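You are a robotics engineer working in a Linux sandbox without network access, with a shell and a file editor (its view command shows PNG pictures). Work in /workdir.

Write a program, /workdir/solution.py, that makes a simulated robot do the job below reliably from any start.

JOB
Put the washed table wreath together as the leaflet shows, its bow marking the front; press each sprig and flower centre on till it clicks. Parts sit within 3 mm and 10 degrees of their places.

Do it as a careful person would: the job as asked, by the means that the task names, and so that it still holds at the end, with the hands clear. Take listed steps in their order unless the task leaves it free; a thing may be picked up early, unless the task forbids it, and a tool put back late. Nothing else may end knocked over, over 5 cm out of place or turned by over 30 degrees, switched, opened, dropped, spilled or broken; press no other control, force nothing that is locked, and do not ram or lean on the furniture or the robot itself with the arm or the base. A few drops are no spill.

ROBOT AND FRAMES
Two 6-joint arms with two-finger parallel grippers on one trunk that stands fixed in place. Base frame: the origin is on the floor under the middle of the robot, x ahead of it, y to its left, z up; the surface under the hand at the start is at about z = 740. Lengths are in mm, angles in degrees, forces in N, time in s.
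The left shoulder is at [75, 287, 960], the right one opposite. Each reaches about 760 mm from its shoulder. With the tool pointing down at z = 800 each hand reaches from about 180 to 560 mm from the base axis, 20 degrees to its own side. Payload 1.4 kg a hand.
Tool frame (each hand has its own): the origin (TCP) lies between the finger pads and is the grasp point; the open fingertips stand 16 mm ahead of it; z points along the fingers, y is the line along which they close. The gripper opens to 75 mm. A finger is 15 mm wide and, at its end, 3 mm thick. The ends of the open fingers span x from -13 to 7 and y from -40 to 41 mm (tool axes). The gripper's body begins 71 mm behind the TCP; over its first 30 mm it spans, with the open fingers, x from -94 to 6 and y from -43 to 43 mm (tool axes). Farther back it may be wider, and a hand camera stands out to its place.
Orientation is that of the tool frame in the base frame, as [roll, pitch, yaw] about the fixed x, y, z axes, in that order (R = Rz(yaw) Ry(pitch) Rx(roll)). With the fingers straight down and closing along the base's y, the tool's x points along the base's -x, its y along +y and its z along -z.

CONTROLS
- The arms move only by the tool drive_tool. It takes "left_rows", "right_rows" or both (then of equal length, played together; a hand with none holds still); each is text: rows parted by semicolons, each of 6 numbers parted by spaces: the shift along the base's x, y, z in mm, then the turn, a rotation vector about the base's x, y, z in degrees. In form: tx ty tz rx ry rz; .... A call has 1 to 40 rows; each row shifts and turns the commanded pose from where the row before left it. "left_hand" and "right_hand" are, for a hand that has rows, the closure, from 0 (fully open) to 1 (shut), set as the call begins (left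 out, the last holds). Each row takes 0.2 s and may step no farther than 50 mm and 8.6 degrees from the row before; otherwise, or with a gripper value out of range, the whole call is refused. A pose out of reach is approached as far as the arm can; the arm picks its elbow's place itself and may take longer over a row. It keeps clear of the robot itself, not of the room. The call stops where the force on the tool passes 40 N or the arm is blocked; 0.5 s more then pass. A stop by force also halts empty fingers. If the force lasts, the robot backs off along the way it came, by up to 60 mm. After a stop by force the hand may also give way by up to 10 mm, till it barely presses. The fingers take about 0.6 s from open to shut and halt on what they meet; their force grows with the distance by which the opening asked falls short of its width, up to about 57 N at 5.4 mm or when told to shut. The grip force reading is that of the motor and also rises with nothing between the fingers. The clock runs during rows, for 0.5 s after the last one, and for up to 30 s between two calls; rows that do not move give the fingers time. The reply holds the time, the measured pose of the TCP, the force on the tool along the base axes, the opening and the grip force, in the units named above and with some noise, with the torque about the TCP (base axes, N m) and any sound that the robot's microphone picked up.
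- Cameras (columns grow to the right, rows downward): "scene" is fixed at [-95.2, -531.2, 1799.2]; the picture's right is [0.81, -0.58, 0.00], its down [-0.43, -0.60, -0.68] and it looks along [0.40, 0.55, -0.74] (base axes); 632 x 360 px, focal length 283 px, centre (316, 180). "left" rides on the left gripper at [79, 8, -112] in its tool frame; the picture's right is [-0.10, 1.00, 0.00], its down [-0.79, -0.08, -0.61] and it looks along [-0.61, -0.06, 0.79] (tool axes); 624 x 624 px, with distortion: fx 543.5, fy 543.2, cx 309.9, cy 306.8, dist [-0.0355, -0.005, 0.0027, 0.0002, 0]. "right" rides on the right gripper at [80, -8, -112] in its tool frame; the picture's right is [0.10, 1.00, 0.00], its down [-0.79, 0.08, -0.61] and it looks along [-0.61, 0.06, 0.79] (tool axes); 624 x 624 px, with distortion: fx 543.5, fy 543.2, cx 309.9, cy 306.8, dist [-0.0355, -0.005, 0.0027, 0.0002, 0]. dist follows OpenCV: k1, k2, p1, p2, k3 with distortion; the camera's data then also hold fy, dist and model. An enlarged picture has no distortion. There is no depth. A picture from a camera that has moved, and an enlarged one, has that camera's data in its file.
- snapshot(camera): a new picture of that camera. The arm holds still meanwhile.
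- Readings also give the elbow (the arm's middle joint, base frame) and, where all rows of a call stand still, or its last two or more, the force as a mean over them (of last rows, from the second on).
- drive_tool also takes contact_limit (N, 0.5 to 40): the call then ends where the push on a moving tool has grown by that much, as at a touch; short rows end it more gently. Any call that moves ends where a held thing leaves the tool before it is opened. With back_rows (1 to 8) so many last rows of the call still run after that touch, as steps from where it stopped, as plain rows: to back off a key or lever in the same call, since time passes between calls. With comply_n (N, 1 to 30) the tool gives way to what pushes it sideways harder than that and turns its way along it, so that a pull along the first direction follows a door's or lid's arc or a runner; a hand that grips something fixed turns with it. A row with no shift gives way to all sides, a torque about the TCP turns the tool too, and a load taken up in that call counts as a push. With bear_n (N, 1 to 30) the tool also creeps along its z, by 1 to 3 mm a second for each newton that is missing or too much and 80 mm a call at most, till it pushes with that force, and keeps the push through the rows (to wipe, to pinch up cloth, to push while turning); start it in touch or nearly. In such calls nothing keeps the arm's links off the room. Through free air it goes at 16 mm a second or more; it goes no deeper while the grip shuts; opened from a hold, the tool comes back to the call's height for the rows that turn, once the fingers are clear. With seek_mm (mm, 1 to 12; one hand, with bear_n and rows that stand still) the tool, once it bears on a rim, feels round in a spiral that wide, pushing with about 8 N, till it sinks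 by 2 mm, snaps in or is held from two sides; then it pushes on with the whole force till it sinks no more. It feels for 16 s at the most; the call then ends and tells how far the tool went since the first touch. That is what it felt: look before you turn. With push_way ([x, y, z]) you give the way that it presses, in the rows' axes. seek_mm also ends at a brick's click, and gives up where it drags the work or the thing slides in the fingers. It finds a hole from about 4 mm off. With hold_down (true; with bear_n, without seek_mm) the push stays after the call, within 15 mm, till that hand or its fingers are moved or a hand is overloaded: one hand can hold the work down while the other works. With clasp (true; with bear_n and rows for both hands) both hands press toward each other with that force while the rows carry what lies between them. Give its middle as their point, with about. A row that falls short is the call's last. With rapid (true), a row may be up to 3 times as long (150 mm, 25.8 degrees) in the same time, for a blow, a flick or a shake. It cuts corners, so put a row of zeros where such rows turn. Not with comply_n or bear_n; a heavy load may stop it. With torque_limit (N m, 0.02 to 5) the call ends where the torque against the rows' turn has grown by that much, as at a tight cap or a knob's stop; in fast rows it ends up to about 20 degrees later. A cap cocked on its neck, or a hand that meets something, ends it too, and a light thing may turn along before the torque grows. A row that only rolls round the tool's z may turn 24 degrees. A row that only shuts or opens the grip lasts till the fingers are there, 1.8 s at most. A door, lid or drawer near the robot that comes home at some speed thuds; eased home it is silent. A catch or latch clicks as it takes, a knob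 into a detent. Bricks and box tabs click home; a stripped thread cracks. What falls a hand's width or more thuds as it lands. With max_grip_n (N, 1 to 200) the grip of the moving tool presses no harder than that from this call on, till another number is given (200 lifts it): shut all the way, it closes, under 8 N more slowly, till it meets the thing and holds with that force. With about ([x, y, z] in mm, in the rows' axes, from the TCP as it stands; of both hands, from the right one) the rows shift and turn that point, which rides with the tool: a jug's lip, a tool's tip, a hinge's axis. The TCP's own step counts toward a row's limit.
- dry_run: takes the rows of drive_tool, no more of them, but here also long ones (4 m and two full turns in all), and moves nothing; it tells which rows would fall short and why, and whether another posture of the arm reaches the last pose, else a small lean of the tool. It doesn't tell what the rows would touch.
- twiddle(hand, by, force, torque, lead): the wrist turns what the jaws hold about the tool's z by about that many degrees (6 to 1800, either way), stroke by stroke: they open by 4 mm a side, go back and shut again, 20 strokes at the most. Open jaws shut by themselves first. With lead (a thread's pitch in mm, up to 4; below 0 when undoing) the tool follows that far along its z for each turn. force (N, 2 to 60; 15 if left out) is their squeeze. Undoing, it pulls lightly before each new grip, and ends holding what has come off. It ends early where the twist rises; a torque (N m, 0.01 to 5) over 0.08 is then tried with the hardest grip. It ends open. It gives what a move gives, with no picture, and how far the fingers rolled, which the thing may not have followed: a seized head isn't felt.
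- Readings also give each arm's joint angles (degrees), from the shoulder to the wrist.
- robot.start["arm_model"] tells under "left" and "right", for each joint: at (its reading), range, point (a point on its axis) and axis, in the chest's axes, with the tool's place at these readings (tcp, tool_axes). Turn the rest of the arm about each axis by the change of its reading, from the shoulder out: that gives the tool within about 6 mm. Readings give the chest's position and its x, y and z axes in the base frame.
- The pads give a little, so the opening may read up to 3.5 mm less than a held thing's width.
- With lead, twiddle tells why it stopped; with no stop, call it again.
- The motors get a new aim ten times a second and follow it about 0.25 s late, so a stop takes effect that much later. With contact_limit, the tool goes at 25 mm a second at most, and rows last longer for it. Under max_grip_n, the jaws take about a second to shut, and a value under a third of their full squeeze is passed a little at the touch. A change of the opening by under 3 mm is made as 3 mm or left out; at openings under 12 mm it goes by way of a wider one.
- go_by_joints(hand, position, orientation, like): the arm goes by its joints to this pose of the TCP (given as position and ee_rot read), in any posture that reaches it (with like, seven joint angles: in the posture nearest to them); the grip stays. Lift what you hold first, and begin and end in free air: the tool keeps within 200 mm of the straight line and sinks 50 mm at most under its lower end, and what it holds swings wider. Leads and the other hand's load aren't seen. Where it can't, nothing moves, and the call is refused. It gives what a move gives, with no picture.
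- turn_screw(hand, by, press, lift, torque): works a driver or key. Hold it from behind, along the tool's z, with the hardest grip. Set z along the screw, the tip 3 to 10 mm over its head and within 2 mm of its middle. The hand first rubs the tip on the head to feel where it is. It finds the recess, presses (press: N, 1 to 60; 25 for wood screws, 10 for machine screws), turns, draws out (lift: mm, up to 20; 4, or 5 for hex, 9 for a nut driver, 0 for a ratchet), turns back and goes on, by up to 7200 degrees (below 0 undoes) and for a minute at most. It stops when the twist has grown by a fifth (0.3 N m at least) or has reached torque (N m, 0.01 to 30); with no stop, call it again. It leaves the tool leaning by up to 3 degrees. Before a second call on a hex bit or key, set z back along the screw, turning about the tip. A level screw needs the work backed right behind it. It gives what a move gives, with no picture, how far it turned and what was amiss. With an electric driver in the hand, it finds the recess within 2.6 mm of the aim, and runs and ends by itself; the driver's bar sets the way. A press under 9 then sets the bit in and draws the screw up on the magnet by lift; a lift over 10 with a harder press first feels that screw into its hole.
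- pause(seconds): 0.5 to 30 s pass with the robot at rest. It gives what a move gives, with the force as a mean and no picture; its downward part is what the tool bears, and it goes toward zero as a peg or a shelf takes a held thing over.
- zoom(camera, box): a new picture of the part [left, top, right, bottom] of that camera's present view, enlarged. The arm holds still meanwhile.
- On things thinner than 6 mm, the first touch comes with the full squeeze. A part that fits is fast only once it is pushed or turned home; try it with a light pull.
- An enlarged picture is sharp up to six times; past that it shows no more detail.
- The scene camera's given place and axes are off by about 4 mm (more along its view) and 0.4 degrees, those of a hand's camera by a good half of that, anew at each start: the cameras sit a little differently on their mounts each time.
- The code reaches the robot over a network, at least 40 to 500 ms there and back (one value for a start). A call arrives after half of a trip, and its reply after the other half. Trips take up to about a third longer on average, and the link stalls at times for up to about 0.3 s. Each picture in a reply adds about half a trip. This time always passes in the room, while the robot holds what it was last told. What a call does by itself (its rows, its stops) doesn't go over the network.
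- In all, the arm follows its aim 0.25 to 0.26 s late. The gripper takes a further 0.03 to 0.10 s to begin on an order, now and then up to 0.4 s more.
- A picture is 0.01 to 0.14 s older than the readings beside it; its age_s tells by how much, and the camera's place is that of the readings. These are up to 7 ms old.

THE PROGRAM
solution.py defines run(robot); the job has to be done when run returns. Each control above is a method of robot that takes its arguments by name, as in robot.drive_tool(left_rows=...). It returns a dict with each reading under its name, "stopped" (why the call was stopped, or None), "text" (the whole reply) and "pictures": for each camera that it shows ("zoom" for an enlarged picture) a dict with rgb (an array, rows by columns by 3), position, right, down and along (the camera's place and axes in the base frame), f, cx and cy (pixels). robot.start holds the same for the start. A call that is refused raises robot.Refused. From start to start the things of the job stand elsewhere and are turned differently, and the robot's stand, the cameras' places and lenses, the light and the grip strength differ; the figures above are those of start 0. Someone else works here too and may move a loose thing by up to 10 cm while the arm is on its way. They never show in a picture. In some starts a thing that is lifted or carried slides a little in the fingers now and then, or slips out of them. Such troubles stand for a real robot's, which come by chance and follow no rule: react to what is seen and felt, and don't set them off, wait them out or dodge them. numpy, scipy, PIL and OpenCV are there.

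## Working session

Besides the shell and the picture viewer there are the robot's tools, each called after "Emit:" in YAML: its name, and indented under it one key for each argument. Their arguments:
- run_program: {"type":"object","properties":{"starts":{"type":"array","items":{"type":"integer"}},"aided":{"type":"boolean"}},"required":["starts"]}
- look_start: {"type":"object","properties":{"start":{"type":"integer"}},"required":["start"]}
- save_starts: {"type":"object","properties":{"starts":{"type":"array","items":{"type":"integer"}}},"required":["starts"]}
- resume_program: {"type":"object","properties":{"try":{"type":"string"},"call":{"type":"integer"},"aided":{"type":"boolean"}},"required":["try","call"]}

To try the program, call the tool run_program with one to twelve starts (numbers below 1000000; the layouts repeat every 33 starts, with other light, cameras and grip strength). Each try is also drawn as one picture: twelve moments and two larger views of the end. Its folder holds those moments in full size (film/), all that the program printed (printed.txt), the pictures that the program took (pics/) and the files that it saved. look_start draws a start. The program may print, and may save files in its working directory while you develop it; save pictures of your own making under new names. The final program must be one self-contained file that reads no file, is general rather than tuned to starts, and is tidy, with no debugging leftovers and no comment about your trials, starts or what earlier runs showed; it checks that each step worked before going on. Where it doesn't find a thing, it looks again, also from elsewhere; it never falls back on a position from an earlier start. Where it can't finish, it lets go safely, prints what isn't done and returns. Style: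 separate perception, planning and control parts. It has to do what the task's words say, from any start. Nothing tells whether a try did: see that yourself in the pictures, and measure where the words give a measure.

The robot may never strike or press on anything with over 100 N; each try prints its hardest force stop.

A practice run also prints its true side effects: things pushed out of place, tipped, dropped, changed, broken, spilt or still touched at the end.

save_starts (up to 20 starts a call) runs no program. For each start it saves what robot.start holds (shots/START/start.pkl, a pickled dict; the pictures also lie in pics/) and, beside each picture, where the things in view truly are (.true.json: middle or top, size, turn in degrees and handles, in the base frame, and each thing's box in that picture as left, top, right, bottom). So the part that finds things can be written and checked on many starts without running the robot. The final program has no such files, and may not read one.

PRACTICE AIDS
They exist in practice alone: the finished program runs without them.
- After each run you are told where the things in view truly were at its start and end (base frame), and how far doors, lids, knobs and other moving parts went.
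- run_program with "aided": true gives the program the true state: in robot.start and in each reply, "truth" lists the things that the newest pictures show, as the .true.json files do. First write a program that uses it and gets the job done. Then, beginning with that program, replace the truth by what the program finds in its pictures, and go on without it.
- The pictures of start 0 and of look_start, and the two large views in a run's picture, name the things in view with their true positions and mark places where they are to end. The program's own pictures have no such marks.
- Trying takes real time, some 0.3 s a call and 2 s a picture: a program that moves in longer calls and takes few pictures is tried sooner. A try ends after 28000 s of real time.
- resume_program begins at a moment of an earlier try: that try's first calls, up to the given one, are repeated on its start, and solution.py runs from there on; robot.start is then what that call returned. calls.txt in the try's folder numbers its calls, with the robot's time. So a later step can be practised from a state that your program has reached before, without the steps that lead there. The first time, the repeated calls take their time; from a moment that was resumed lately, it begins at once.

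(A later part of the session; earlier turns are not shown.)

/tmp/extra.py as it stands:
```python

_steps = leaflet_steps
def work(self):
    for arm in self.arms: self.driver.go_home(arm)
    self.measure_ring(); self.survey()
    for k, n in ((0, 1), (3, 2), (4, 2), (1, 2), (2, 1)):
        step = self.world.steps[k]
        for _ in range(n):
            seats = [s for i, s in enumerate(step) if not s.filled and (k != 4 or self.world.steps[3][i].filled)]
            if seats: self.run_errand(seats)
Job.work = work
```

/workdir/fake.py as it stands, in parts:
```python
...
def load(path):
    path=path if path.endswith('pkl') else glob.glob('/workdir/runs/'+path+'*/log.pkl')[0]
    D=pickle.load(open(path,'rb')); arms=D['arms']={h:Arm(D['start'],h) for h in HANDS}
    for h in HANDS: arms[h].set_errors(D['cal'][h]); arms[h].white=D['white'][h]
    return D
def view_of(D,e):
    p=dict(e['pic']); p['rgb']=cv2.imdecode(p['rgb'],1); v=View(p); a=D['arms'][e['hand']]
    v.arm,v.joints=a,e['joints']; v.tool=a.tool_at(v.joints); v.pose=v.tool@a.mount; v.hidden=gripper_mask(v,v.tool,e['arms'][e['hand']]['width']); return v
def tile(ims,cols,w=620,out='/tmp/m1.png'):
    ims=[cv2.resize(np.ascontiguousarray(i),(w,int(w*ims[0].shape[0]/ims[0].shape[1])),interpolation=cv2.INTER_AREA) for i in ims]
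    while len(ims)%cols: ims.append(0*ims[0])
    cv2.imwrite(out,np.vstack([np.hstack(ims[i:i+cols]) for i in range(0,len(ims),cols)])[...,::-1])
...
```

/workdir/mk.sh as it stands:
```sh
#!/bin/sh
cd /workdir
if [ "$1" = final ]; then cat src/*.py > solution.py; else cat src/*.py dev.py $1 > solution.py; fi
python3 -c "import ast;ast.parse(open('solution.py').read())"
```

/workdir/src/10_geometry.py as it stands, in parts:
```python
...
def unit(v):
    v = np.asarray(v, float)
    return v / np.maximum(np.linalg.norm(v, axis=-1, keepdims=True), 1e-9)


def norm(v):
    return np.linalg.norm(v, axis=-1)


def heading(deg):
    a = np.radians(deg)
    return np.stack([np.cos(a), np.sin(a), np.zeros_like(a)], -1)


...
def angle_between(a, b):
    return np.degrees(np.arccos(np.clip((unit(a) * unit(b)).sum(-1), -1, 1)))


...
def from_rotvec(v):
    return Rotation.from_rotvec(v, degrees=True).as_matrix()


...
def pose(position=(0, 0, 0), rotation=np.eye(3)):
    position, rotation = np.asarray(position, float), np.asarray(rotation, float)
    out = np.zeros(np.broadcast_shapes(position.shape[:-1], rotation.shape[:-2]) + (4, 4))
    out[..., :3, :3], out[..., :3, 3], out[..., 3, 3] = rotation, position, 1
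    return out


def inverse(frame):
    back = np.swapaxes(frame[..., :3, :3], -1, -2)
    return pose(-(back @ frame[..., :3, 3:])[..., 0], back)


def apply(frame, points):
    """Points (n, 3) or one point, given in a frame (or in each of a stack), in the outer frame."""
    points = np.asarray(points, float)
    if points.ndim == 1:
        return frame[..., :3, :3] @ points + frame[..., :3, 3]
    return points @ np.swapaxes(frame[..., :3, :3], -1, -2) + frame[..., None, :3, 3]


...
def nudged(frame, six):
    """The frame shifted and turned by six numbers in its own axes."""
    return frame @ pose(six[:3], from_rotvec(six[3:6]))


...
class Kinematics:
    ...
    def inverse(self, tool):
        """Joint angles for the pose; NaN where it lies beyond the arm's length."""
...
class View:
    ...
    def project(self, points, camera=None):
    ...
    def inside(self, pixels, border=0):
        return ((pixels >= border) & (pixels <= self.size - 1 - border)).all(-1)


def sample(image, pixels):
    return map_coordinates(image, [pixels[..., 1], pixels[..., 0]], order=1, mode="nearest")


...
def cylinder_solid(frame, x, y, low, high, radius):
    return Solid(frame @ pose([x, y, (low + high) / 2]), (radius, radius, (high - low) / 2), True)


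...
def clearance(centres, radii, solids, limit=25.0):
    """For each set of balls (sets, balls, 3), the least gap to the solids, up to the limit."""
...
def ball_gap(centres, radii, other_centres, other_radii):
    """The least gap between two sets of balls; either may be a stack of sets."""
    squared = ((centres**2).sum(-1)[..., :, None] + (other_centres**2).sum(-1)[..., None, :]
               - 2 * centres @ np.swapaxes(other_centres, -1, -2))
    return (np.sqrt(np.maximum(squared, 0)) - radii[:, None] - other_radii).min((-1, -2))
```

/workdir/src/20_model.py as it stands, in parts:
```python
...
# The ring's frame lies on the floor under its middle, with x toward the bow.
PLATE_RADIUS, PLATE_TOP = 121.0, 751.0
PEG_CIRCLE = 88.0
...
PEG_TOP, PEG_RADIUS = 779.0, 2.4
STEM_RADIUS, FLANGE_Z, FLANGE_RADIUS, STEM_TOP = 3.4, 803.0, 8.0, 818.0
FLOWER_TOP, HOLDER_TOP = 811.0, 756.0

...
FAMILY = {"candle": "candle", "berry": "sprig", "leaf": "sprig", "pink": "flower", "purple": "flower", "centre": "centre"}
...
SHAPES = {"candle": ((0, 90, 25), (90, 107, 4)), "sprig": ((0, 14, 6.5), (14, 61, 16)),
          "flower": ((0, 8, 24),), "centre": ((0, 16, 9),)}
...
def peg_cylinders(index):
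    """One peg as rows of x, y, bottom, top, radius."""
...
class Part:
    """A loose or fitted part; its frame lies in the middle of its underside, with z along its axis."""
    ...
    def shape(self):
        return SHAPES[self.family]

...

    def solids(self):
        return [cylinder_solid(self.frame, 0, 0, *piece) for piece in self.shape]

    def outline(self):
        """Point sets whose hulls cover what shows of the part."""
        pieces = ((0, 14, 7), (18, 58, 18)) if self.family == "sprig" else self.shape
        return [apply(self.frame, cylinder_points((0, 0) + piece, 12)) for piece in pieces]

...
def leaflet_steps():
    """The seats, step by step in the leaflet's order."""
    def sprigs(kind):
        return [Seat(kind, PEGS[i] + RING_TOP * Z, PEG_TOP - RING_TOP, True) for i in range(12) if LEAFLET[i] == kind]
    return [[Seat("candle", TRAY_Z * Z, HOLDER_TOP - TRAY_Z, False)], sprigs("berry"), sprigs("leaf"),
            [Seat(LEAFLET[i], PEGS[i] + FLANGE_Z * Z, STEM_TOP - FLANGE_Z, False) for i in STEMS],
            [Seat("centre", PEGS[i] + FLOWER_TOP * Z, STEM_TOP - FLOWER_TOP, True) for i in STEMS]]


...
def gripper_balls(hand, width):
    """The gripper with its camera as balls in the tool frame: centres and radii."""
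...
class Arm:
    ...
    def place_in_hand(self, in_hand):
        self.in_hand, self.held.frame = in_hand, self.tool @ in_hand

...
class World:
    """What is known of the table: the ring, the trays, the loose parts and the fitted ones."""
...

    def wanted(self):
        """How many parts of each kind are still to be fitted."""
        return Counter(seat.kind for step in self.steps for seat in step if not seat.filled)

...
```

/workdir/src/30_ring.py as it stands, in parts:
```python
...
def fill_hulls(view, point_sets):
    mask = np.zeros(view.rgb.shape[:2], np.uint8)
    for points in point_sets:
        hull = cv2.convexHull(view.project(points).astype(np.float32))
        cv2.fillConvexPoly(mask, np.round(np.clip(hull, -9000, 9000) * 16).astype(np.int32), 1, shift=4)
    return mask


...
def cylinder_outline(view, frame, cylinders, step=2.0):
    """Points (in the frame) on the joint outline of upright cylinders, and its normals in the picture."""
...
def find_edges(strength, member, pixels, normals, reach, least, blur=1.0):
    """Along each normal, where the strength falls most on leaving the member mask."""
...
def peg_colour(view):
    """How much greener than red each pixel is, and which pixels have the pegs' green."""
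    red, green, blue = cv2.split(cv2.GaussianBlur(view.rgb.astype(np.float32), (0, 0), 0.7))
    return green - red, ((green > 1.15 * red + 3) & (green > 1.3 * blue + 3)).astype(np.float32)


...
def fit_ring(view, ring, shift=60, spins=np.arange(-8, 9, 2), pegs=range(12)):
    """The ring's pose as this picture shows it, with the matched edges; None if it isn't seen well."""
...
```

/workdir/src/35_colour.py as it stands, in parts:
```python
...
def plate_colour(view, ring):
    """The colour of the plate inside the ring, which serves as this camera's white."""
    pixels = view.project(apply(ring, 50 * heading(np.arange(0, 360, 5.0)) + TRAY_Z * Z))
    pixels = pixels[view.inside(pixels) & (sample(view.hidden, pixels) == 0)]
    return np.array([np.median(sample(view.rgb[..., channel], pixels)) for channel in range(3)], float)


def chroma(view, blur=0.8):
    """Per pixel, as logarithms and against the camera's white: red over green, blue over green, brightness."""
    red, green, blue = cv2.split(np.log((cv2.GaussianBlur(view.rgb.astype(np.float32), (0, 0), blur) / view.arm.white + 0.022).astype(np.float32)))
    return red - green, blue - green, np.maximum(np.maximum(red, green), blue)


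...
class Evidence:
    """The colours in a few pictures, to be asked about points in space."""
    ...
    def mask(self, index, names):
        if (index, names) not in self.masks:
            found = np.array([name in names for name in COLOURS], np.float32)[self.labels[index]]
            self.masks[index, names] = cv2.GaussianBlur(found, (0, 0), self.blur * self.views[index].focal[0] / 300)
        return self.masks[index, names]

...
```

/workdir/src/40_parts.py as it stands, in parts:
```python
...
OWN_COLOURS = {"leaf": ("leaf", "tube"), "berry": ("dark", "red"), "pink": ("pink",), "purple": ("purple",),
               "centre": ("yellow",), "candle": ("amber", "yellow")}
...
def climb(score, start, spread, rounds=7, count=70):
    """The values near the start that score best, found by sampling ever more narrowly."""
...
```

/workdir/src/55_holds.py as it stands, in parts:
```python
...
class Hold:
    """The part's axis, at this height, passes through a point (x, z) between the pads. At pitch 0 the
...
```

```bash
cd /workdir; cut -c1-500 runs/014_start33/notes.txt | head -30; cat > show.py <<'EOF'
# usage: show.py RUN who [first last] [cols w]
exec(open('/workdir/fake.py').read())
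D=load(sys.argv[1]); es=[e for e in D['views'] if e['who'] in sys.argv[2].split(',')]
a,b=(int(sys.argv[3]),int(sys.argv[4])) if len(sys.argv)>4 else (0,6)
es=[e for e in es if a<=e['n']<=b] if a>30 else es[a:b]
ims=[]
for e in es:
    im=view_of(D,e).rgb.copy(); cv2.putText(im,f"{e['n']} {e['hand'][0]}",(5,22),0,0.8,(255,255,0),2); ims.append(im)
tile(ims,int(sys.argv[5]) if len(sys.argv)>5 else 3,int(sys.argv[6]) if len(sys.argv)>6 else 520)
print([e['n'] for e in es])
EOF
python3 show.py 014 take_aim 0 3
```

```text
ring [415.4  19.5] 130.9 off [-0.6 -0.5  0. ]
survey 68 {'candle': 1, 'berry': 4, 'leaf': 4, 'purple': 2, 'pink': 2, 'centre': 4} trays 2 room 216
ERRAND 68 candle [ 361.4 -246.4  795.9] up r h64p15 c0 o65 [] r c3 
   look True [-0.6 -0.2  0.9] est-true [-0.5 -0.1 -0.2] tilt 0
   pick 77 True w 48.5 [-0.7  0.  -0.7]
   align 83 3 None est-true [-0.6 -1.1 -0.4] tilt 0 -> est-true [-0.6 -1.1 -0.4] tilt 0 dhand [0. 0. 0.] 0.0 dseat [0. 0.]
   engage 88 True [-1.8 -1.2 12.3]f-1 [-1.2 -0.9 12.2]f-0 [-0.9 -0. 14.1]f0 [-0.1 -0.8 6.7]f-0
   press 94 False [-0.8 -1.1 5. ]f4 [-0.9 -1.  5. ]f6 [-0.9 -1.1 4.7]f7 [-0.6 -0.8 4.3]f10 [-0.6 -0.4 3.5]f12 [ 0.3 -0.2 6.4]f-1
   align 102 3 None est-true [-1.2 -0.4 -0. ] tilt 0 -> est-true [-1.2 -0.4 -0. ] tilt 0 dhand [0. 0. 0.] 0.0 dseat [0. 0.]
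   engage 105 True [ 0.4 -0.5 14.2]f-1 [-0. -0.4 7.3]f-2
   press 111 False [-0.1 -0.3 4.5]f2 [-0. -0.1 4.7]f4 [ 0. -0.2 4.4]f6 [-0.1 -0.1 4.2]f9 [-0.7 0.  4. ]f12 [0.2 0.3 5.8]f-2
   align 119 3 None est-true [-0.4 -0.7 -0.1] tilt 0 -> est-true [-0.4 -0.7 -0.1] tilt 0 dhand [0. 0. 0.] 0.0 dseat [0. 0.]
   engage 122 True [-0.5 -0.2 14.8]f-1 [-0.5 0.1 7.3]f-1
   press 128 False [-0.2 -0.1 4.9]f1 [-0.2 -0.  4.8]f3 [-0.2 -0.  4.6]f6 [-0.3 -0.  4.2]f9 [-0.8 0.5 3.6]f12 [0.3 0.3 5.6]f-2
   XX 129 run_errand NoWay a candle part didn't go on
Traceback (most recent call last):
  File "solution.py", line 1999, in run
    try: _run(Spy(robot))
         ~~~~^^^^^^^^^^^^
  File "solution.py", line 1923, in run
    Job(robot).work()
    ~~~~~~~~~~~~~~~^^
  File "solution.py", line 2014, in work
    if seats: self.run_errand(seats)
              ~~~~~~~~~~~~~~~^^^^^^^
  File "solution.py", line 1958, in w
    try: r = f(*a, **k)
             ~^^^^^^^^^
  File "solution.py", line 1903, in run_errand
    self.fit_on(arm, errand.seat)
[79, 81, 83]
```

View /tmp/m1.png

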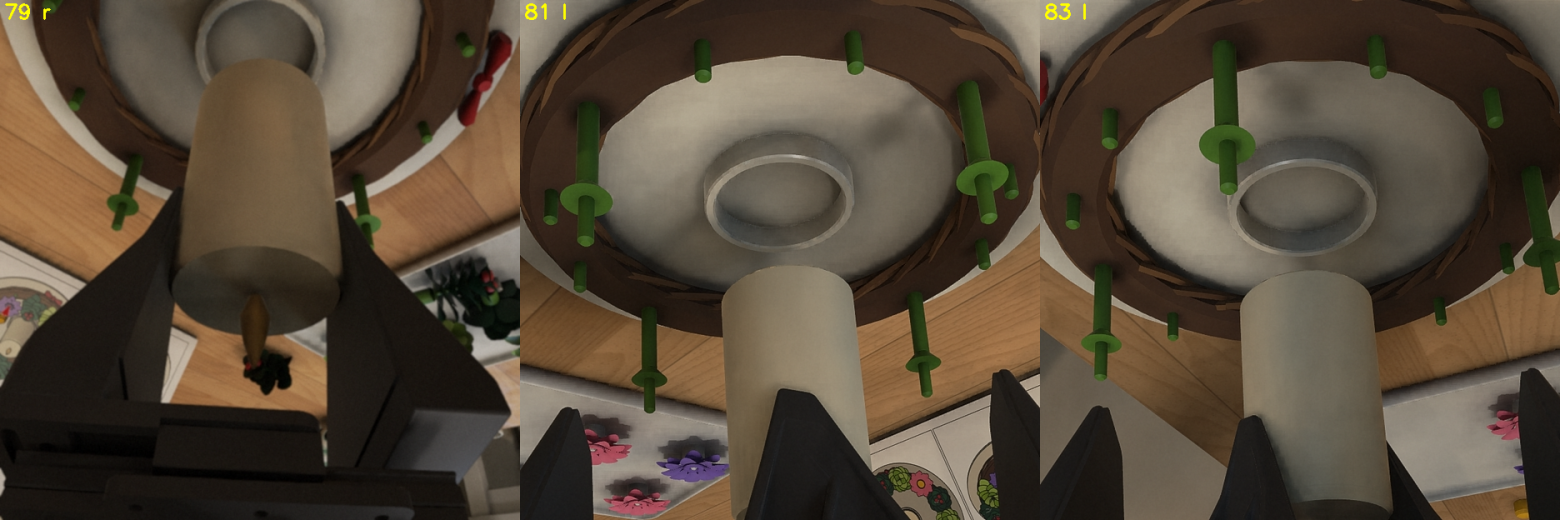

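```bash
cd /workdir; cat > /tmp/t.py <<'EOF'
exec(open('/workdir/fake.py').read())
D=load('014'); es=[e for e in D['views'] if e['n'] in (81,83)]; ims=[]
for e in es:
    v=view_of(D,e); f=fit_ring(v,D['ring'],12); R=f[0]; print(R[:3,3]-D['ring'][:3,3], apply(R,767*Z)-apply(D['ring'],767*Z))
    c=v.project(apply(R,752*Z)).astype(int); S=5; im=cv2.resize(v.rgb[c[1]-90:c[1]+90,c[0]-110:c[0]+110],None,fx=S*.7,fy=S*.7,interpolation=cv2.INTER_CUBIC); im=np.clip(im*1.3,0,255).astype(np.uint8)
    for r,z,col in ((26.5,760,(255,0,0)),(30.5,760,(255,0,0)),(26.5,748,(0,255,0)),(30.5,744,(0,0,255))):
        for p in v.project(apply(R,r*heading(np.arange(0,360,10.))+z*Z)):
            cv2.circle(im,tuple(((p-c+[110,90]+.5)*S*.7).astype(int).tolist()),2,col,-1)
    ims.append(im)
tile(ims,2,770)
EOF
python3 /tmp/t.py
```

```text
[-2.1 -0.4  0.1] [-0.3 -0.3  0.1]
[-0.1  2.8 -0.3] [ 0.   0.3 -0.3]
```

View /tmp/m1.png

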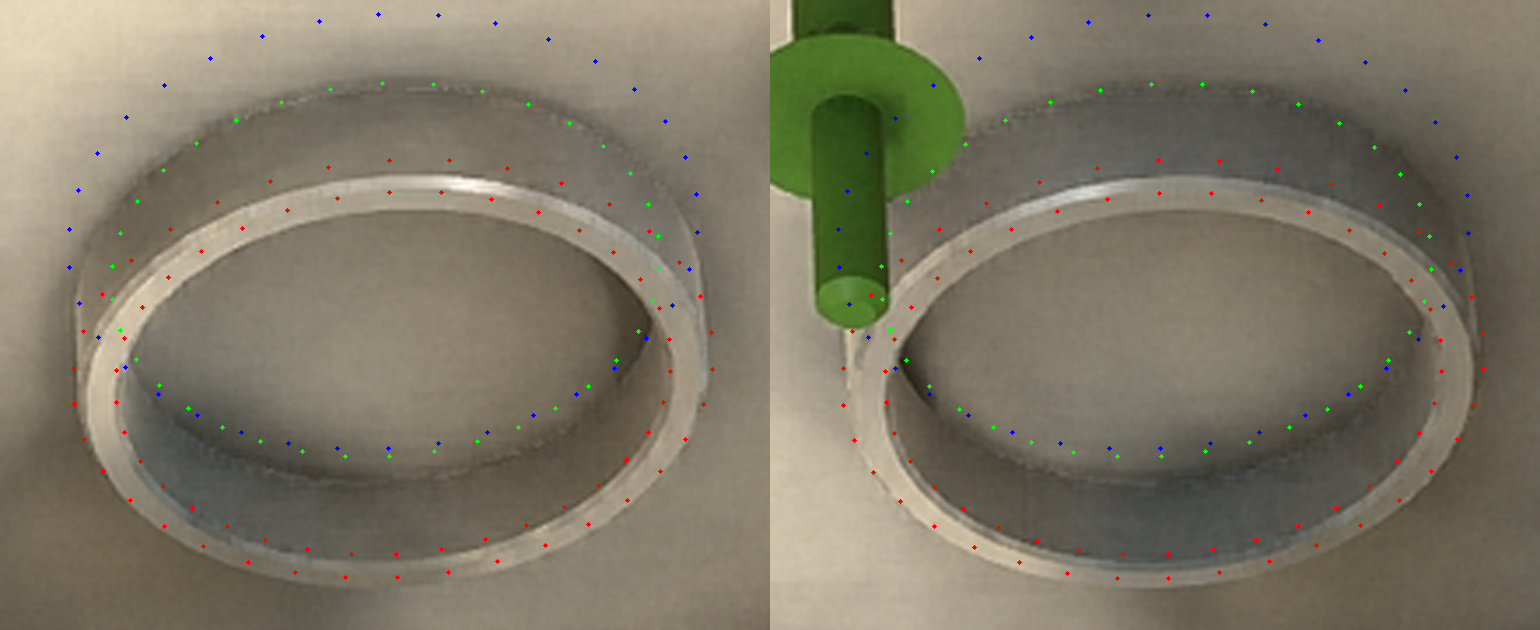

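```bash
cd /workdir; sed -i 's/FLOWER_TOP, HOLDER_TOP = 811.0, 756.0/FLOWER_TOP, HOLDER_TOP = 811.0, 762.0/; s/PLATE_RADIUS, PLATE_TOP = 121.0, 751.0/PLATE_RADIUS, PLATE_TOP = 121.0, 750.0/; s/Seat("candle", TRAY_Z \* Z, HOLDER_TOP - TRAY_Z, False)/Seat("candle", PLATE_TOP * Z, HOLDER_TOP - PLATE_TOP, False)/' src/20_model.py; sed -i 's/heading(np.arange(0, 360, 5.0)) + TRAY_Z \* Z/heading(np.arange(0, 360, 5.0)) + PLATE_TOP * Z/' src/35_colour.py; sh mk.sh /tmp/extra.py
```

```text
(no output)
```

Emit:
run_program:
  starts: [33]
  aided: true

```text
start 33: the program ran to its end; ended at 320 s after 144 calls; force stops 0; side effects: none; picture: runs/015_start33/film.png
truly, at the start (base frame, mm): wreath ring middle [416.0, 20.0, 779.0], turned -139.0 degrees; plastic flower middle [555.0, -240.0, 758.0], turned -85.0 degrees; plastic flower middle [563.0, -330.0, 758.0], turned -85.0 degrees; plastic flower middle [485.0, -337.0, 758.0], turned -85.0 degrees; plastic flower middle [478.0, -247.0, 758.0], turned -85.0 degrees; battery candle middle [362.0, -246.0, 797.0], turned -85.0 degrees; berry sprig middle [653.0, 287.0, 755.0], turned -1.0 degrees; flower centre middle [570.0, -478.0, 748.0], turned -171.0 degrees; leaf sprig middle [553.0, 293.0, 774.0], turned -16.0 degrees; berry sprig middle [435.0, 260.0, 759.0], turned 80.0 degrees; flower centre middle [453.0, -484.0, 748.0], turned -89.0 degrees; leaf sprig middle [484.0, 349.0, 759.0], turned -44.0 degrees; berry sprig middle [421.0, 310.0, 759.0], turned -13.0 degrees; flower centre middle [349.0, -340.0, 752.0], turned -85.0 degrees; leaf sprig middle [262.0, 481.0, 755.0], turned 147.0 degrees; berry sprig middle [340.0, 360.0, 760.0], turned 94.0 degrees
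truly, at the end (base frame, mm): wreath ring middle [416.0, 20.0, 779.0], turned -139.0 degrees; plastic flower middle [555.0, -240.0, 758.0], turned -85.0 degrees; plastic flower middle [563.0, -330.0, 758.0], turned -85.0 degrees; plastic flower middle [327.0, 26.0, 806.0], turned -29.0 degrees; plastic flower middle [409.0, -68.0, 806.0], turned -59.0 degrees; battery candle middle [415.0, 20.0, 803.0], turned -59.0 degrees; berry sprig middle [653.0, 287.0, 755.0], turned -1.0 degrees; flower centre middle [570.0, -478.0, 748.0], turned -171.0 degrees; leaf sprig middle [553.0, 293.0, 774.0], turned -16.0 degrees; berry sprig middle [435.0, 260.0, 759.0], turned 80.0 degrees; flower centre middle [392.0, -428.0, 748.0], turned -90.0 degrees; leaf sprig middle [484.0, 349.0, 759.0], turned -44.0 degrees; berry sprig middle [421.0, 310.0, 759.0], turned -13.0 degrees; flower centre middle [349.0, -340.0, 752.0], turned -85.0 degrees; leaf sprig middle [262.0, 481.0, 755.0], turned 147.0 degrees; berry sprig middle [340.0, 360.0, 760.0], turned 94.0 degrees
EXC lose_look(errand) or not self.pick_up(errand):
           ~~~~~~~~~~~~~~~^^^^^^^^
  File "solution.py", line 1958, in w
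    try: r = f(*a, **k)
             ~^^^^^^^^^
  File "solution.py", line 1761, in close_look
    raise Moved(part)
<run_path>.Moved: a centre part is no longer where it was seen

cpu 20 views 48 calls 144 [1, 0, 0, 2, 0]
```

```bash
cd /workdir; cut -c1-420 runs/015_start33/notes.txt | head -70
```

```text
ring [415.7  19.5] 131.0 off [-0.3 -0.5  0. ]
survey 68 {'candle': 1, 'berry': 4, 'leaf': 4, 'purple': 2, 'pink': 2, 'centre': 4} trays 2 room 219
ERRAND 68 candle [ 360.9 -247.1  796.7] up r h64p15 c0 o65 [] r c3 
   look True [ 1.  -0.3 -0.3] est-true [ 0.2 -0.8 -0.6] tilt 0
   pick 77 True w 48.5 [ 0.3  0.  -0.3]
   align 83 3 None est-true [-0.3 -1.6 -0.2] tilt 0 -> est-true [-0.3 -1.6 -0.2] tilt 0 dhand [0. 0. 0.] 0.0 dseat [0. 0.]
   engage 87 True [-2.5 -2.2 11.2]f-2 [ 0.1 -0.5 13.9]f-1 [-0.2 -1.4 6.1]f-1
   press 90 True [-0.4 -1.8 -0.8]f2 [-0.5 -1.7 -1. ]f3 [-0.9 -0.7 0.7]f-1
ERRAND 92 purple [ 485.  -338.4  758. ] up r h-1p10 c0 o63 [] r c3 
   look True [1.  0.  0.6] est-true [ 1.3 -0.9  0.6] tilt 0
   pick 101 True w 46.6 [3.5 0.  2.6]
   align 108 3 None est-true [1.1 0.6 0.3] tilt 0 -> est-true [1.1 0.6 0.3] tilt 0 dhand [0. 0. 0.] 0.0 dseat [0. 0.]
   engage 111 True [ 0.4 0.3 17.1]f-0 [ 0.1 -0.1 10.5]f0
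   press 114 True [ 0.2 -0.3 0.5]f1 [ 0.3 -0.1 -1.1]f4 [ 0.6 -0.2 0.5]f-2
ERRAND 116 pink [ 477.4 -248.5  758.3] up r h-1p10 c0 o63 [] r c3 
   look True [0.7 1.1 0.6] est-true [0.5 0.1 0.8] tilt 0
   pick 125 True w 46.1 [ 0.8  0.  -0. ]
   align 131 3 None est-true [ 1.1 -0.1  0.5] tilt 1 -> est-true [ 1.1 -0.1  0.5] tilt 1 dhand [0. 0. 0.] 0.0 dseat [0. 0.]
   engage 135 True [ 1.1 -0.3 16.8]f-0 [-0. -0.1 17.8]f1 [ 0.4 -0.1 10.3]f-1
   press 138 True [ 0.3 -0.2 1. ]f2 [ 0.2 -0.3 -0.8]f4 [ 0.4 -0.4 2.1]f-0
ERRAND 140 centre [ 452.8 -484.2  747.8] up r h4p10 c0 o33 [] r c5 
   XX 144 close_look Moved a centre part is no longer where it was seen
Traceback (most recent call last):
  File "solution.py", line 1999, in run
    try: _run(Spy(robot))
         ~~~~^^^^^^^^^^^^
  File "solution.py", line 1923, in run
    Job(robot).work()
    ~~~~~~~~~~~~~~~^^
  File "solution.py", line 2014, in work
    if seats: self.run_errand(seats)
              ~~~~~~~~~~~~~~~^^^^^^^
  File "solution.py", line 1958, in w
    try: r = f(*a, **k)
             ~^^^^^^^^^
  File "solution.py", line 1897, in run_errand
    if not self.close_look(errand) or not self.pick_up(errand):
           ~~~~~~~~~~~~~~~^^^^^^^^
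  File "solution.py", line 1958, in w
    try: r = f(*a, **k)
             ~^^^^^^^^^
  File "solution.py", line 1761, in close_look
    raise Moved(part)
<run_path>.Moved: a centre part is no longer where it was seen
```

```bash
cd /workdir; python3 show.py 015 take_aim 3 9
```

```text
[104, 106, 108, 127, 129, 131]
```

View /tmp/m1.png

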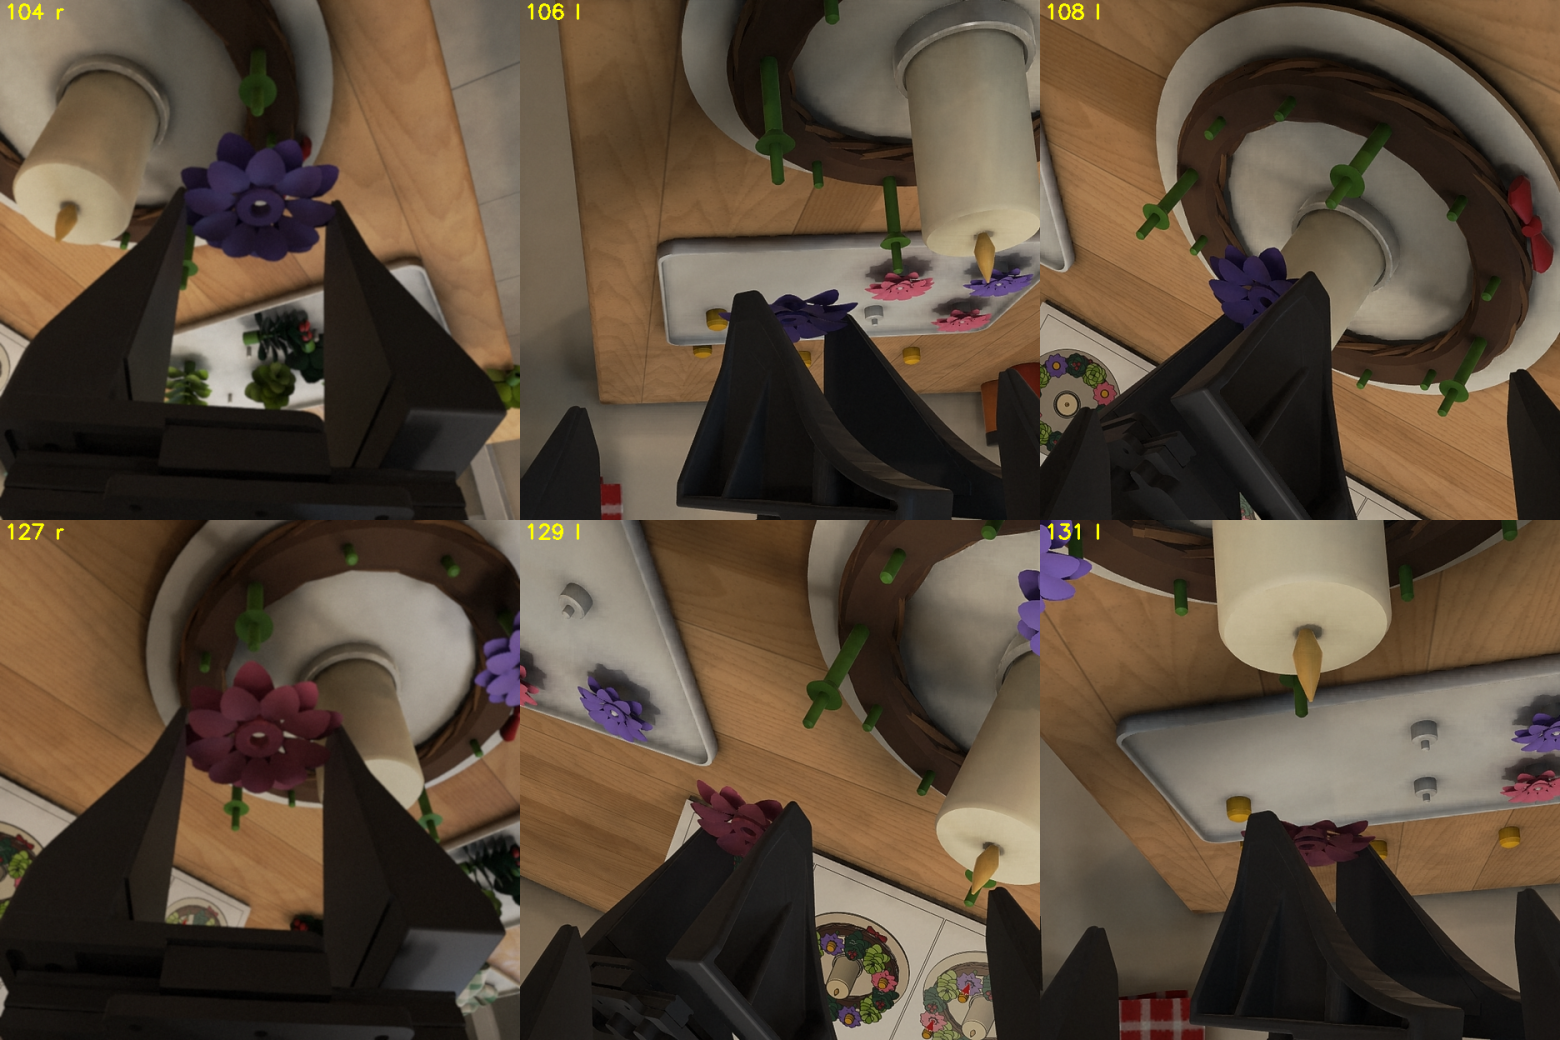

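```bash
cd /workdir; cat > src/45_aim.py <<'EOF'


# ======================================================================================
# PERCEPTION: a part in the fingers, and the seat under it
# ======================================================================================

# What shows of each part: cylinders as bottom, top, radius, with how ragged their outline is.
GAUGES = {"sprig": ((0, 14, 6.5, 0.6), (18, 58, 18, 3.0)), "flower": ((2, 7, 23, 2.5),), "centre": ((0, 16, 9, 0.6),),
          "candle": ((0, 90, 25, 0.6),)}


def in_sight(view, points, solids, holder, start=4.0):
    """Which of the points the picture shows, past the solids and the holder's gripper."""
    lines = points[:, None] + unit(view.eye - points)[:, None] * np.arange(start, 130, 4.0)[:, None]
    centres, radii = gripper_balls(holder.hand, round(holder.width))
    fingers = radii < 14.5
    pixels = view.project(points)
    return (view.inside(pixels, 6) & (clearance(lines, 0.0, solids, 3.0) > 0)
            & (ball_gap(lines, np.zeros(lines.shape[1]), apply(holder.tool, centres[fingers]), radii[fingers]) > 0.8)
            & ((view.arm is holder) | (sample(view.hidden, pixels) == 0)))


def locate_ring(views, world, holder):
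    """The ring as the holder's camera has it, fitted to its bare pegs; the other pictures' cameras are set right on it.
    Also gives the share of the pegs' outline that matched."""
    cylinders, parts = world.bare_pegs(), world.fitted + [holder.held]
    solids = [solid for part in parts for solid in part.solids(3.0 * (part.family == "sprig"))]
    leaves = [part.outline()[1] for part in parts + world.loose if part.kind == "leaf"]
    colours, cameras, pivot = [peg_colour(view) for view in views], [view.pose for view in views], pose(PEG_TOP * Z)
    slack = np.r_[2.5, 2.5, 0.7, 0.15, 0.15, 1.5, np.concatenate([np.r_[1, 1, 1, 0.15, 0.15, 0.15] * (view.arm is not holder) for view in views])]

    def placed(values):
        own, *others = (values * slack).reshape(-1, 6)
        return nudged(world.ring @ pivot, own) @ inverse(pivot), list(map(nudged, cameras, others))

    values, ring, share = np.zeros(len(slack)), world.ring, 0.0
    for reach in (5.0, 3.0, 1.8, 1.2):
        matches, asked = [], 0
        for view, colour in zip(views, colours):
            points, normals = cylinder_outline(view, ring, cylinders, 1.5)
            pixels, scale = view.project(apply(ring, points)), view.scale(apply(ring, PEG_TOP * Z))
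            shown = in_sight(view, apply(ring, points), solids, holder) & (sample(fill_hulls(view, leaves), pixels) == 0)
            edges, found = find_edges(*colour, pixels[shown], normals[shown], reach * scale, 4.0)
            matches.append((view, points[shown][found], normals[shown][found] / scale, edges[found]))
            asked += shown.sum()

        def gaps(values):
            frame, moved = placed(values)
            return np.concatenate([((view.project(apply(frame, points), camera) - edges) * normals).sum(1)
                                   for (view, points, normals, edges), camera in zip(matches, moved)])

        def misfit(values):
            across = gaps(values)
            return np.r_[np.sign(across) * np.sqrt(np.log1p((4 * across / reach)**2)), values]
        values = least_squares(misfit, values, method="lm").x
        ring, moved = placed(values)
        for view, camera in zip(views, moved):
            view.pose = camera
        share = (np.abs(gaps(values)) < 0.6).sum() / (asked + 3)
    return ring, share


def outline_probes(view, holder, frame, solids, spread):
    """For each gauge of the held part: its colours, and pairs of points (its own frame) just inside and outside its outline."""
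    kind, gauges, probes = holder.held.kind, GAUGES[holder.held.family], []
    points, normals = cylinder_outline(view, frame, [(0, 0) + gauge[:3] for gauge in gauges])
    outward = normals @ view.pose[:3, :2].T @ frame[:3, :3]
    for low, high, radius, ragged in gauges:
        own = (points[:, 2] > low - 0.1) & (points[:, 2] < high + 0.1)
        depths = ragged + spread * np.array([0, 0.4, 1.0])[:, None, None]
        inner, outer = ((points[own] + side * depths * outward[own]).reshape(-1, 3) for side in (-1, 1))
        if len(inner):
            shown = in_sight(view, apply(frame, inner), solids, holder, 1.0) & in_sight(view, apply(frame, outer), solids, holder, 1.0)
            probes += [(("tube",) if radius == 6.5 else OWN_COLOURS[kind], inner[shown], outer[shown], ragged)] if shown.sum() > 5 else []
    return probes


def locate_held(views, holder, world):
    """The held part's frame in the tool's, and how well its outline matched (up to 1)."""
    evidence, solids = Evidence(views, 0.4), [solid for part in world.fitted for solid in part.solids()]
    tints = [np.dstack(chroma(view, 1.0)) * np.float32([2, 2, 1]) for view in views]
    pivot = pose(apply(holder.in_hand, holder.hold.height * Z))
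    slack = np.array([2.0, 0.5, 2.0, 0.6, 2.5, 0.6])

    def in_hand(values):
        return pivot @ pose(values[..., :3], from_rotvec(values[..., 3:])) @ inverse(pivot) @ holder.in_hand

    def match(values, probes):
        frames, total, weights = holder.tool @ in_hand(values), 0.0, 15.0
        for index, (names, inner, outer, ragged) in probes:
            image = tints[index] if holder.held.family == "candle" else evidence.mask(index, names)
            first, second = (cv2.remap(image, views[index].project(apply(frames, points)).astype(np.float32), None, cv2.INTER_LINEAR) for points in (inner, outer))
            step = np.minimum(norm(first - second) / 0.3, 1) if image.ndim == 3 else first - second
            total, weights = total + step.sum(1) / ragged, weights + len(inner) / ragged
        return total / weights + np.zeros(len(values))

    values = np.zeros(6)
    for spread, reach in ((5.0, 2.5), (3.0, 1.0), (1.2, 0.4)):
        probes = [(index, probe) for index, view in enumerate(views) for probe in outline_probes(view, holder, holder.tool @ in_hand(values), solids, spread)]

        def score(trials):
            strain = (trials / slack)**2
            return match(trials, probes) - 0.01 * strain[:, 1::2][:, ::2].sum(1) - 0.01 * strain[:, 3] - 0.012 * np.log1p(strain[:, ::2]).sum(1)
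        values = climb(score, values, slack * np.where(slack > 1, reach, min(reach, 0.7)), 8, 160)[0]
    return in_hand(values), float(match(values[None], probes)[0])
EOF
python3 - <<'EOF'
p='/workdir/src/20_model.py'; s=open(p).read()
s=s.replace('''    def solids(self):
        return [cylinder_solid(self.frame, 0, 0, *piece) for piece in self.shape]''','''    def solids(self, wider=0.0):
        return [cylinder_solid(self.frame, 0, 0, low, high, radius + wider) for low, high, radius in self.shape]''')
s=s.replace('''    def wanted(self):''','''    def bare_pegs(self):
        """What still shows of the pegs, as cylinders in the ring's frame."""
        tops = [seat.spot + SHAPES[FAMILY[seat.kind]][0][1] * Z for step in self.steps for seat in step if seat.filled]
        found = []
        for x, y, low, high, radius in (cylinder for index in range(12) for cylinder in peg_cylinders(index)):
            low = max([low] + [top[2] for top in tops if np.hypot(top[0] - x, top[1] - y) < 1])
            found += [(x, y, low, high, radius)] if high > low else []
        return found

    def wanted(self):''')
s=s.replace("= 3.4, 803.0, 8.0, 818.0","= 3.4, 803.0, 8.0, 818.0")
open(p,'w').write(s)
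p='/workdir/src/45_aim.py'; s=open(p).read()
s=s.replace("- 0.01 * strain[:, 1::2][:, ::2].sum(1) - 0.01 * strain[:, 3] - 0.012 * np.log1p(strain[:, ::2]).sum(1)","- 0.01 * strain[:, 1::2].sum(1) - 0.012 * np.log1p(strain[:, ::2]).sum(1)")
open(p,'w').write(s)
EOF
cat >> fake.py <<'EOF'
def state_of(D,e):
    """World and arms as they were at this view."""
    W=World(); W.ring=e['ring']; W.loose=[Part(k,f) for k,f in e['loose']]; W.surveyed=True
    for st,fl in zip(W.steps,e['filled']):
        for s,f in zip(st,fl): s.filled=f
    holder=None
    for h,a in D['arms'].items():
        r=e['arms'][h]; a.joints,a.width,a.held=r['joints'],r['width'],None
        if r['held']: a.held=Part(r['held'],None); a.hold=Hold(*r['hold']); a.place_in_hand(r['in_hand']); holder=a
    return W,holder
def groups(D,who):
    out=[]; last=None
    for e in D['views']:
        if e['who']==who:
            if last is None or last['who']!=who or e['n']-last['n']>4 or (who=='take_aim' and e['arms'][e['hand']]['held']): out.append([])
            out[-1].append(e)
        last=e
    return out
def true_of(D,es,p):
    T=[t for e in es for t in (e['truth'] or []) if 'size' in t]
    return min(T,key=lambda t:norm(t['centre']-p)) if T else None
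def crop(v,c,mm,size=400):
    """crop round a point; gives the image and a projector"""
    h=mm*v.scale(c)/2; m=v.project(c); k=size/(2*h)
    im=cv2.warpAffine(v.rgb,np.array([[k,0,-k*(m[0]-h)],[0,k,-k*(m[1]-h)]]),(size,size),flags=cv2.INTER_CUBIC)
    return np.clip(255*(im/255.)**0.7,0,255).astype(np.uint8),lambda p:(v.project(p)-m+h)*k
def dots(im,px,col,r=1):
    for p in px: cv2.circle(im,tuple(np.round(p*8).astype(int).tolist()),r*8,col,-1,cv2.LINE_AA,3)
EOF
cat > aimtest.py <<'EOF'
exec(open('/workdir/fake.py').read())
D=load(sys.argv[1]); who=sys.argv[2]; ims=[]; sel=[int(x) for x in sys.argv[3:]]
for es in groups(D,who):
    if sel and not any(e['n'] in sel for e in es): continue
    W,a=state_of(D,es[-1]); vs=[view_of(D,e) for e in es]; t=time.time(); old=a.held.frame; m0=a.held.middle; ring,share=W.ring,0
    if who=='take_aim':
        seat=W.steps[es[0]['seat'][0]][es[0]['seat'][1]]; ring,share=locate_ring(vs,W,a)
    ih,worth=locate_held(vs,a,W); d=ih[:3,3]-a.in_hand[:3,3]; ang=angle_between(ih[:3,2],a.in_hand[:3,2]); a.place_in_hand(ih); T=true_of(D,es,m0)
    print(es[-1]['n'],a.held.kind,len(vs),f'{time.time()-t:.1f}s share {share:.2f} worth {worth:.2f} dhand',d,f'{ang:.1f}deg',*(('err',m0-T['centre']-D['off'],'->',a.held.middle-T['centre']-D['off'],'tilt',T['tilt'],round(angle_between(a.held.axis,Z),1)) if T else ()),*(('dseat',seat.frame(ring)[:3,3]-seat.frame(W.ring)[:3,3]) if who=='take_aim' else ()))
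    for v in (vs+vs[-1:]*2)[:3 if who=='take_aim' else 2]:
        im,pr=crop(v,a.held.middle-(25 if who=='take_aim' else 0)*Z,140 if who=='take_aim' else 100,520); g=[(0,0)+x[:3] for x in GAUGES[a.held.family]]
        dots(im,pr(apply(old,cylinder_outline(v,old,g,3)[0])),(0,160,255)); dots(im,pr(apply(a.held.frame,cylinder_outline(v,a.held.frame,g)[0])),(255,0,255))
        if who=='take_aim': dots(im,pr(apply(ring,cylinder_outline(v,ring,W.bare_pegs())[0])),(255,255,0))
        cv2.putText(im,f"{es[-1]['n']}",(5,22),0,0.8,(255,255,0),2); ims.append(im)
tile(ims[:12],3 if len(ims)<=9 and who=='take_aim' else (6 if who=='take_aim' else 4),520 if len(ims)<=9 and who=='take_aim' else (300 if who=='take_aim' else 390))
EOF
python3 aimtest.py 014 take_aim; python3 aimtest.py 015 take_aim
```

```text
83 candle 3 1.0s share 0.95 worth 0.93 dhand [-2.5 -0.2 -2.2] 0.3deg err [-0.6 -1.1 -0.4] -> [ 0.6 -0.2  2.3] tilt 0 0.3 dseat [0.4 0.3 0.2]
102 candle 3 1.0s share 0.95 worth 0.92 dhand [-1.5  0.2 -2.6] 0.3deg err [-0.2 -0.4 -0. ] -> [0.6 0.3 2.9] tilt 0 0.5 dseat [-0.2  0.8  0.8]
119 candle 3 1.1s share 0.95 worth 0.92 dhand [-1.5 -0.1 -2.1] 0.2deg err [-0.4 -0.7 -0.1] -> [0.4 0.  2.3] tilt 0 0.2 dseat [0.2 0.6 0.7]
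83 candle 3 1.0s share 0.91 worth 0.91 dhand [-2.2  0.1 -1.9] 0.2deg err [-0.3 -0.6 -0.2] -> [1.1 0.6 2.2] tilt 0 0.7 dseat [ 0.4 -0.1  0.2]
108 purple 3 0.6s share 0.85 worth 0.78 dhand [ 0.8 -0.  -1.4] 0.1deg err [1.1 0.6 0.3] -> [ 0.5 -0.3  1.5] tilt 0 0.6 dseat [0.1 0.2 0.7]
131 pink 3 0.6s share 0.81 worth 0.75 dhand [ 0.3  0.1 -1.2] 0.8deg err [ 1.1 -0.1  0.5] -> [ 0.7 -0.3  1.6] tilt 1 0.8 dseat [0.6 0.  0.5]
```

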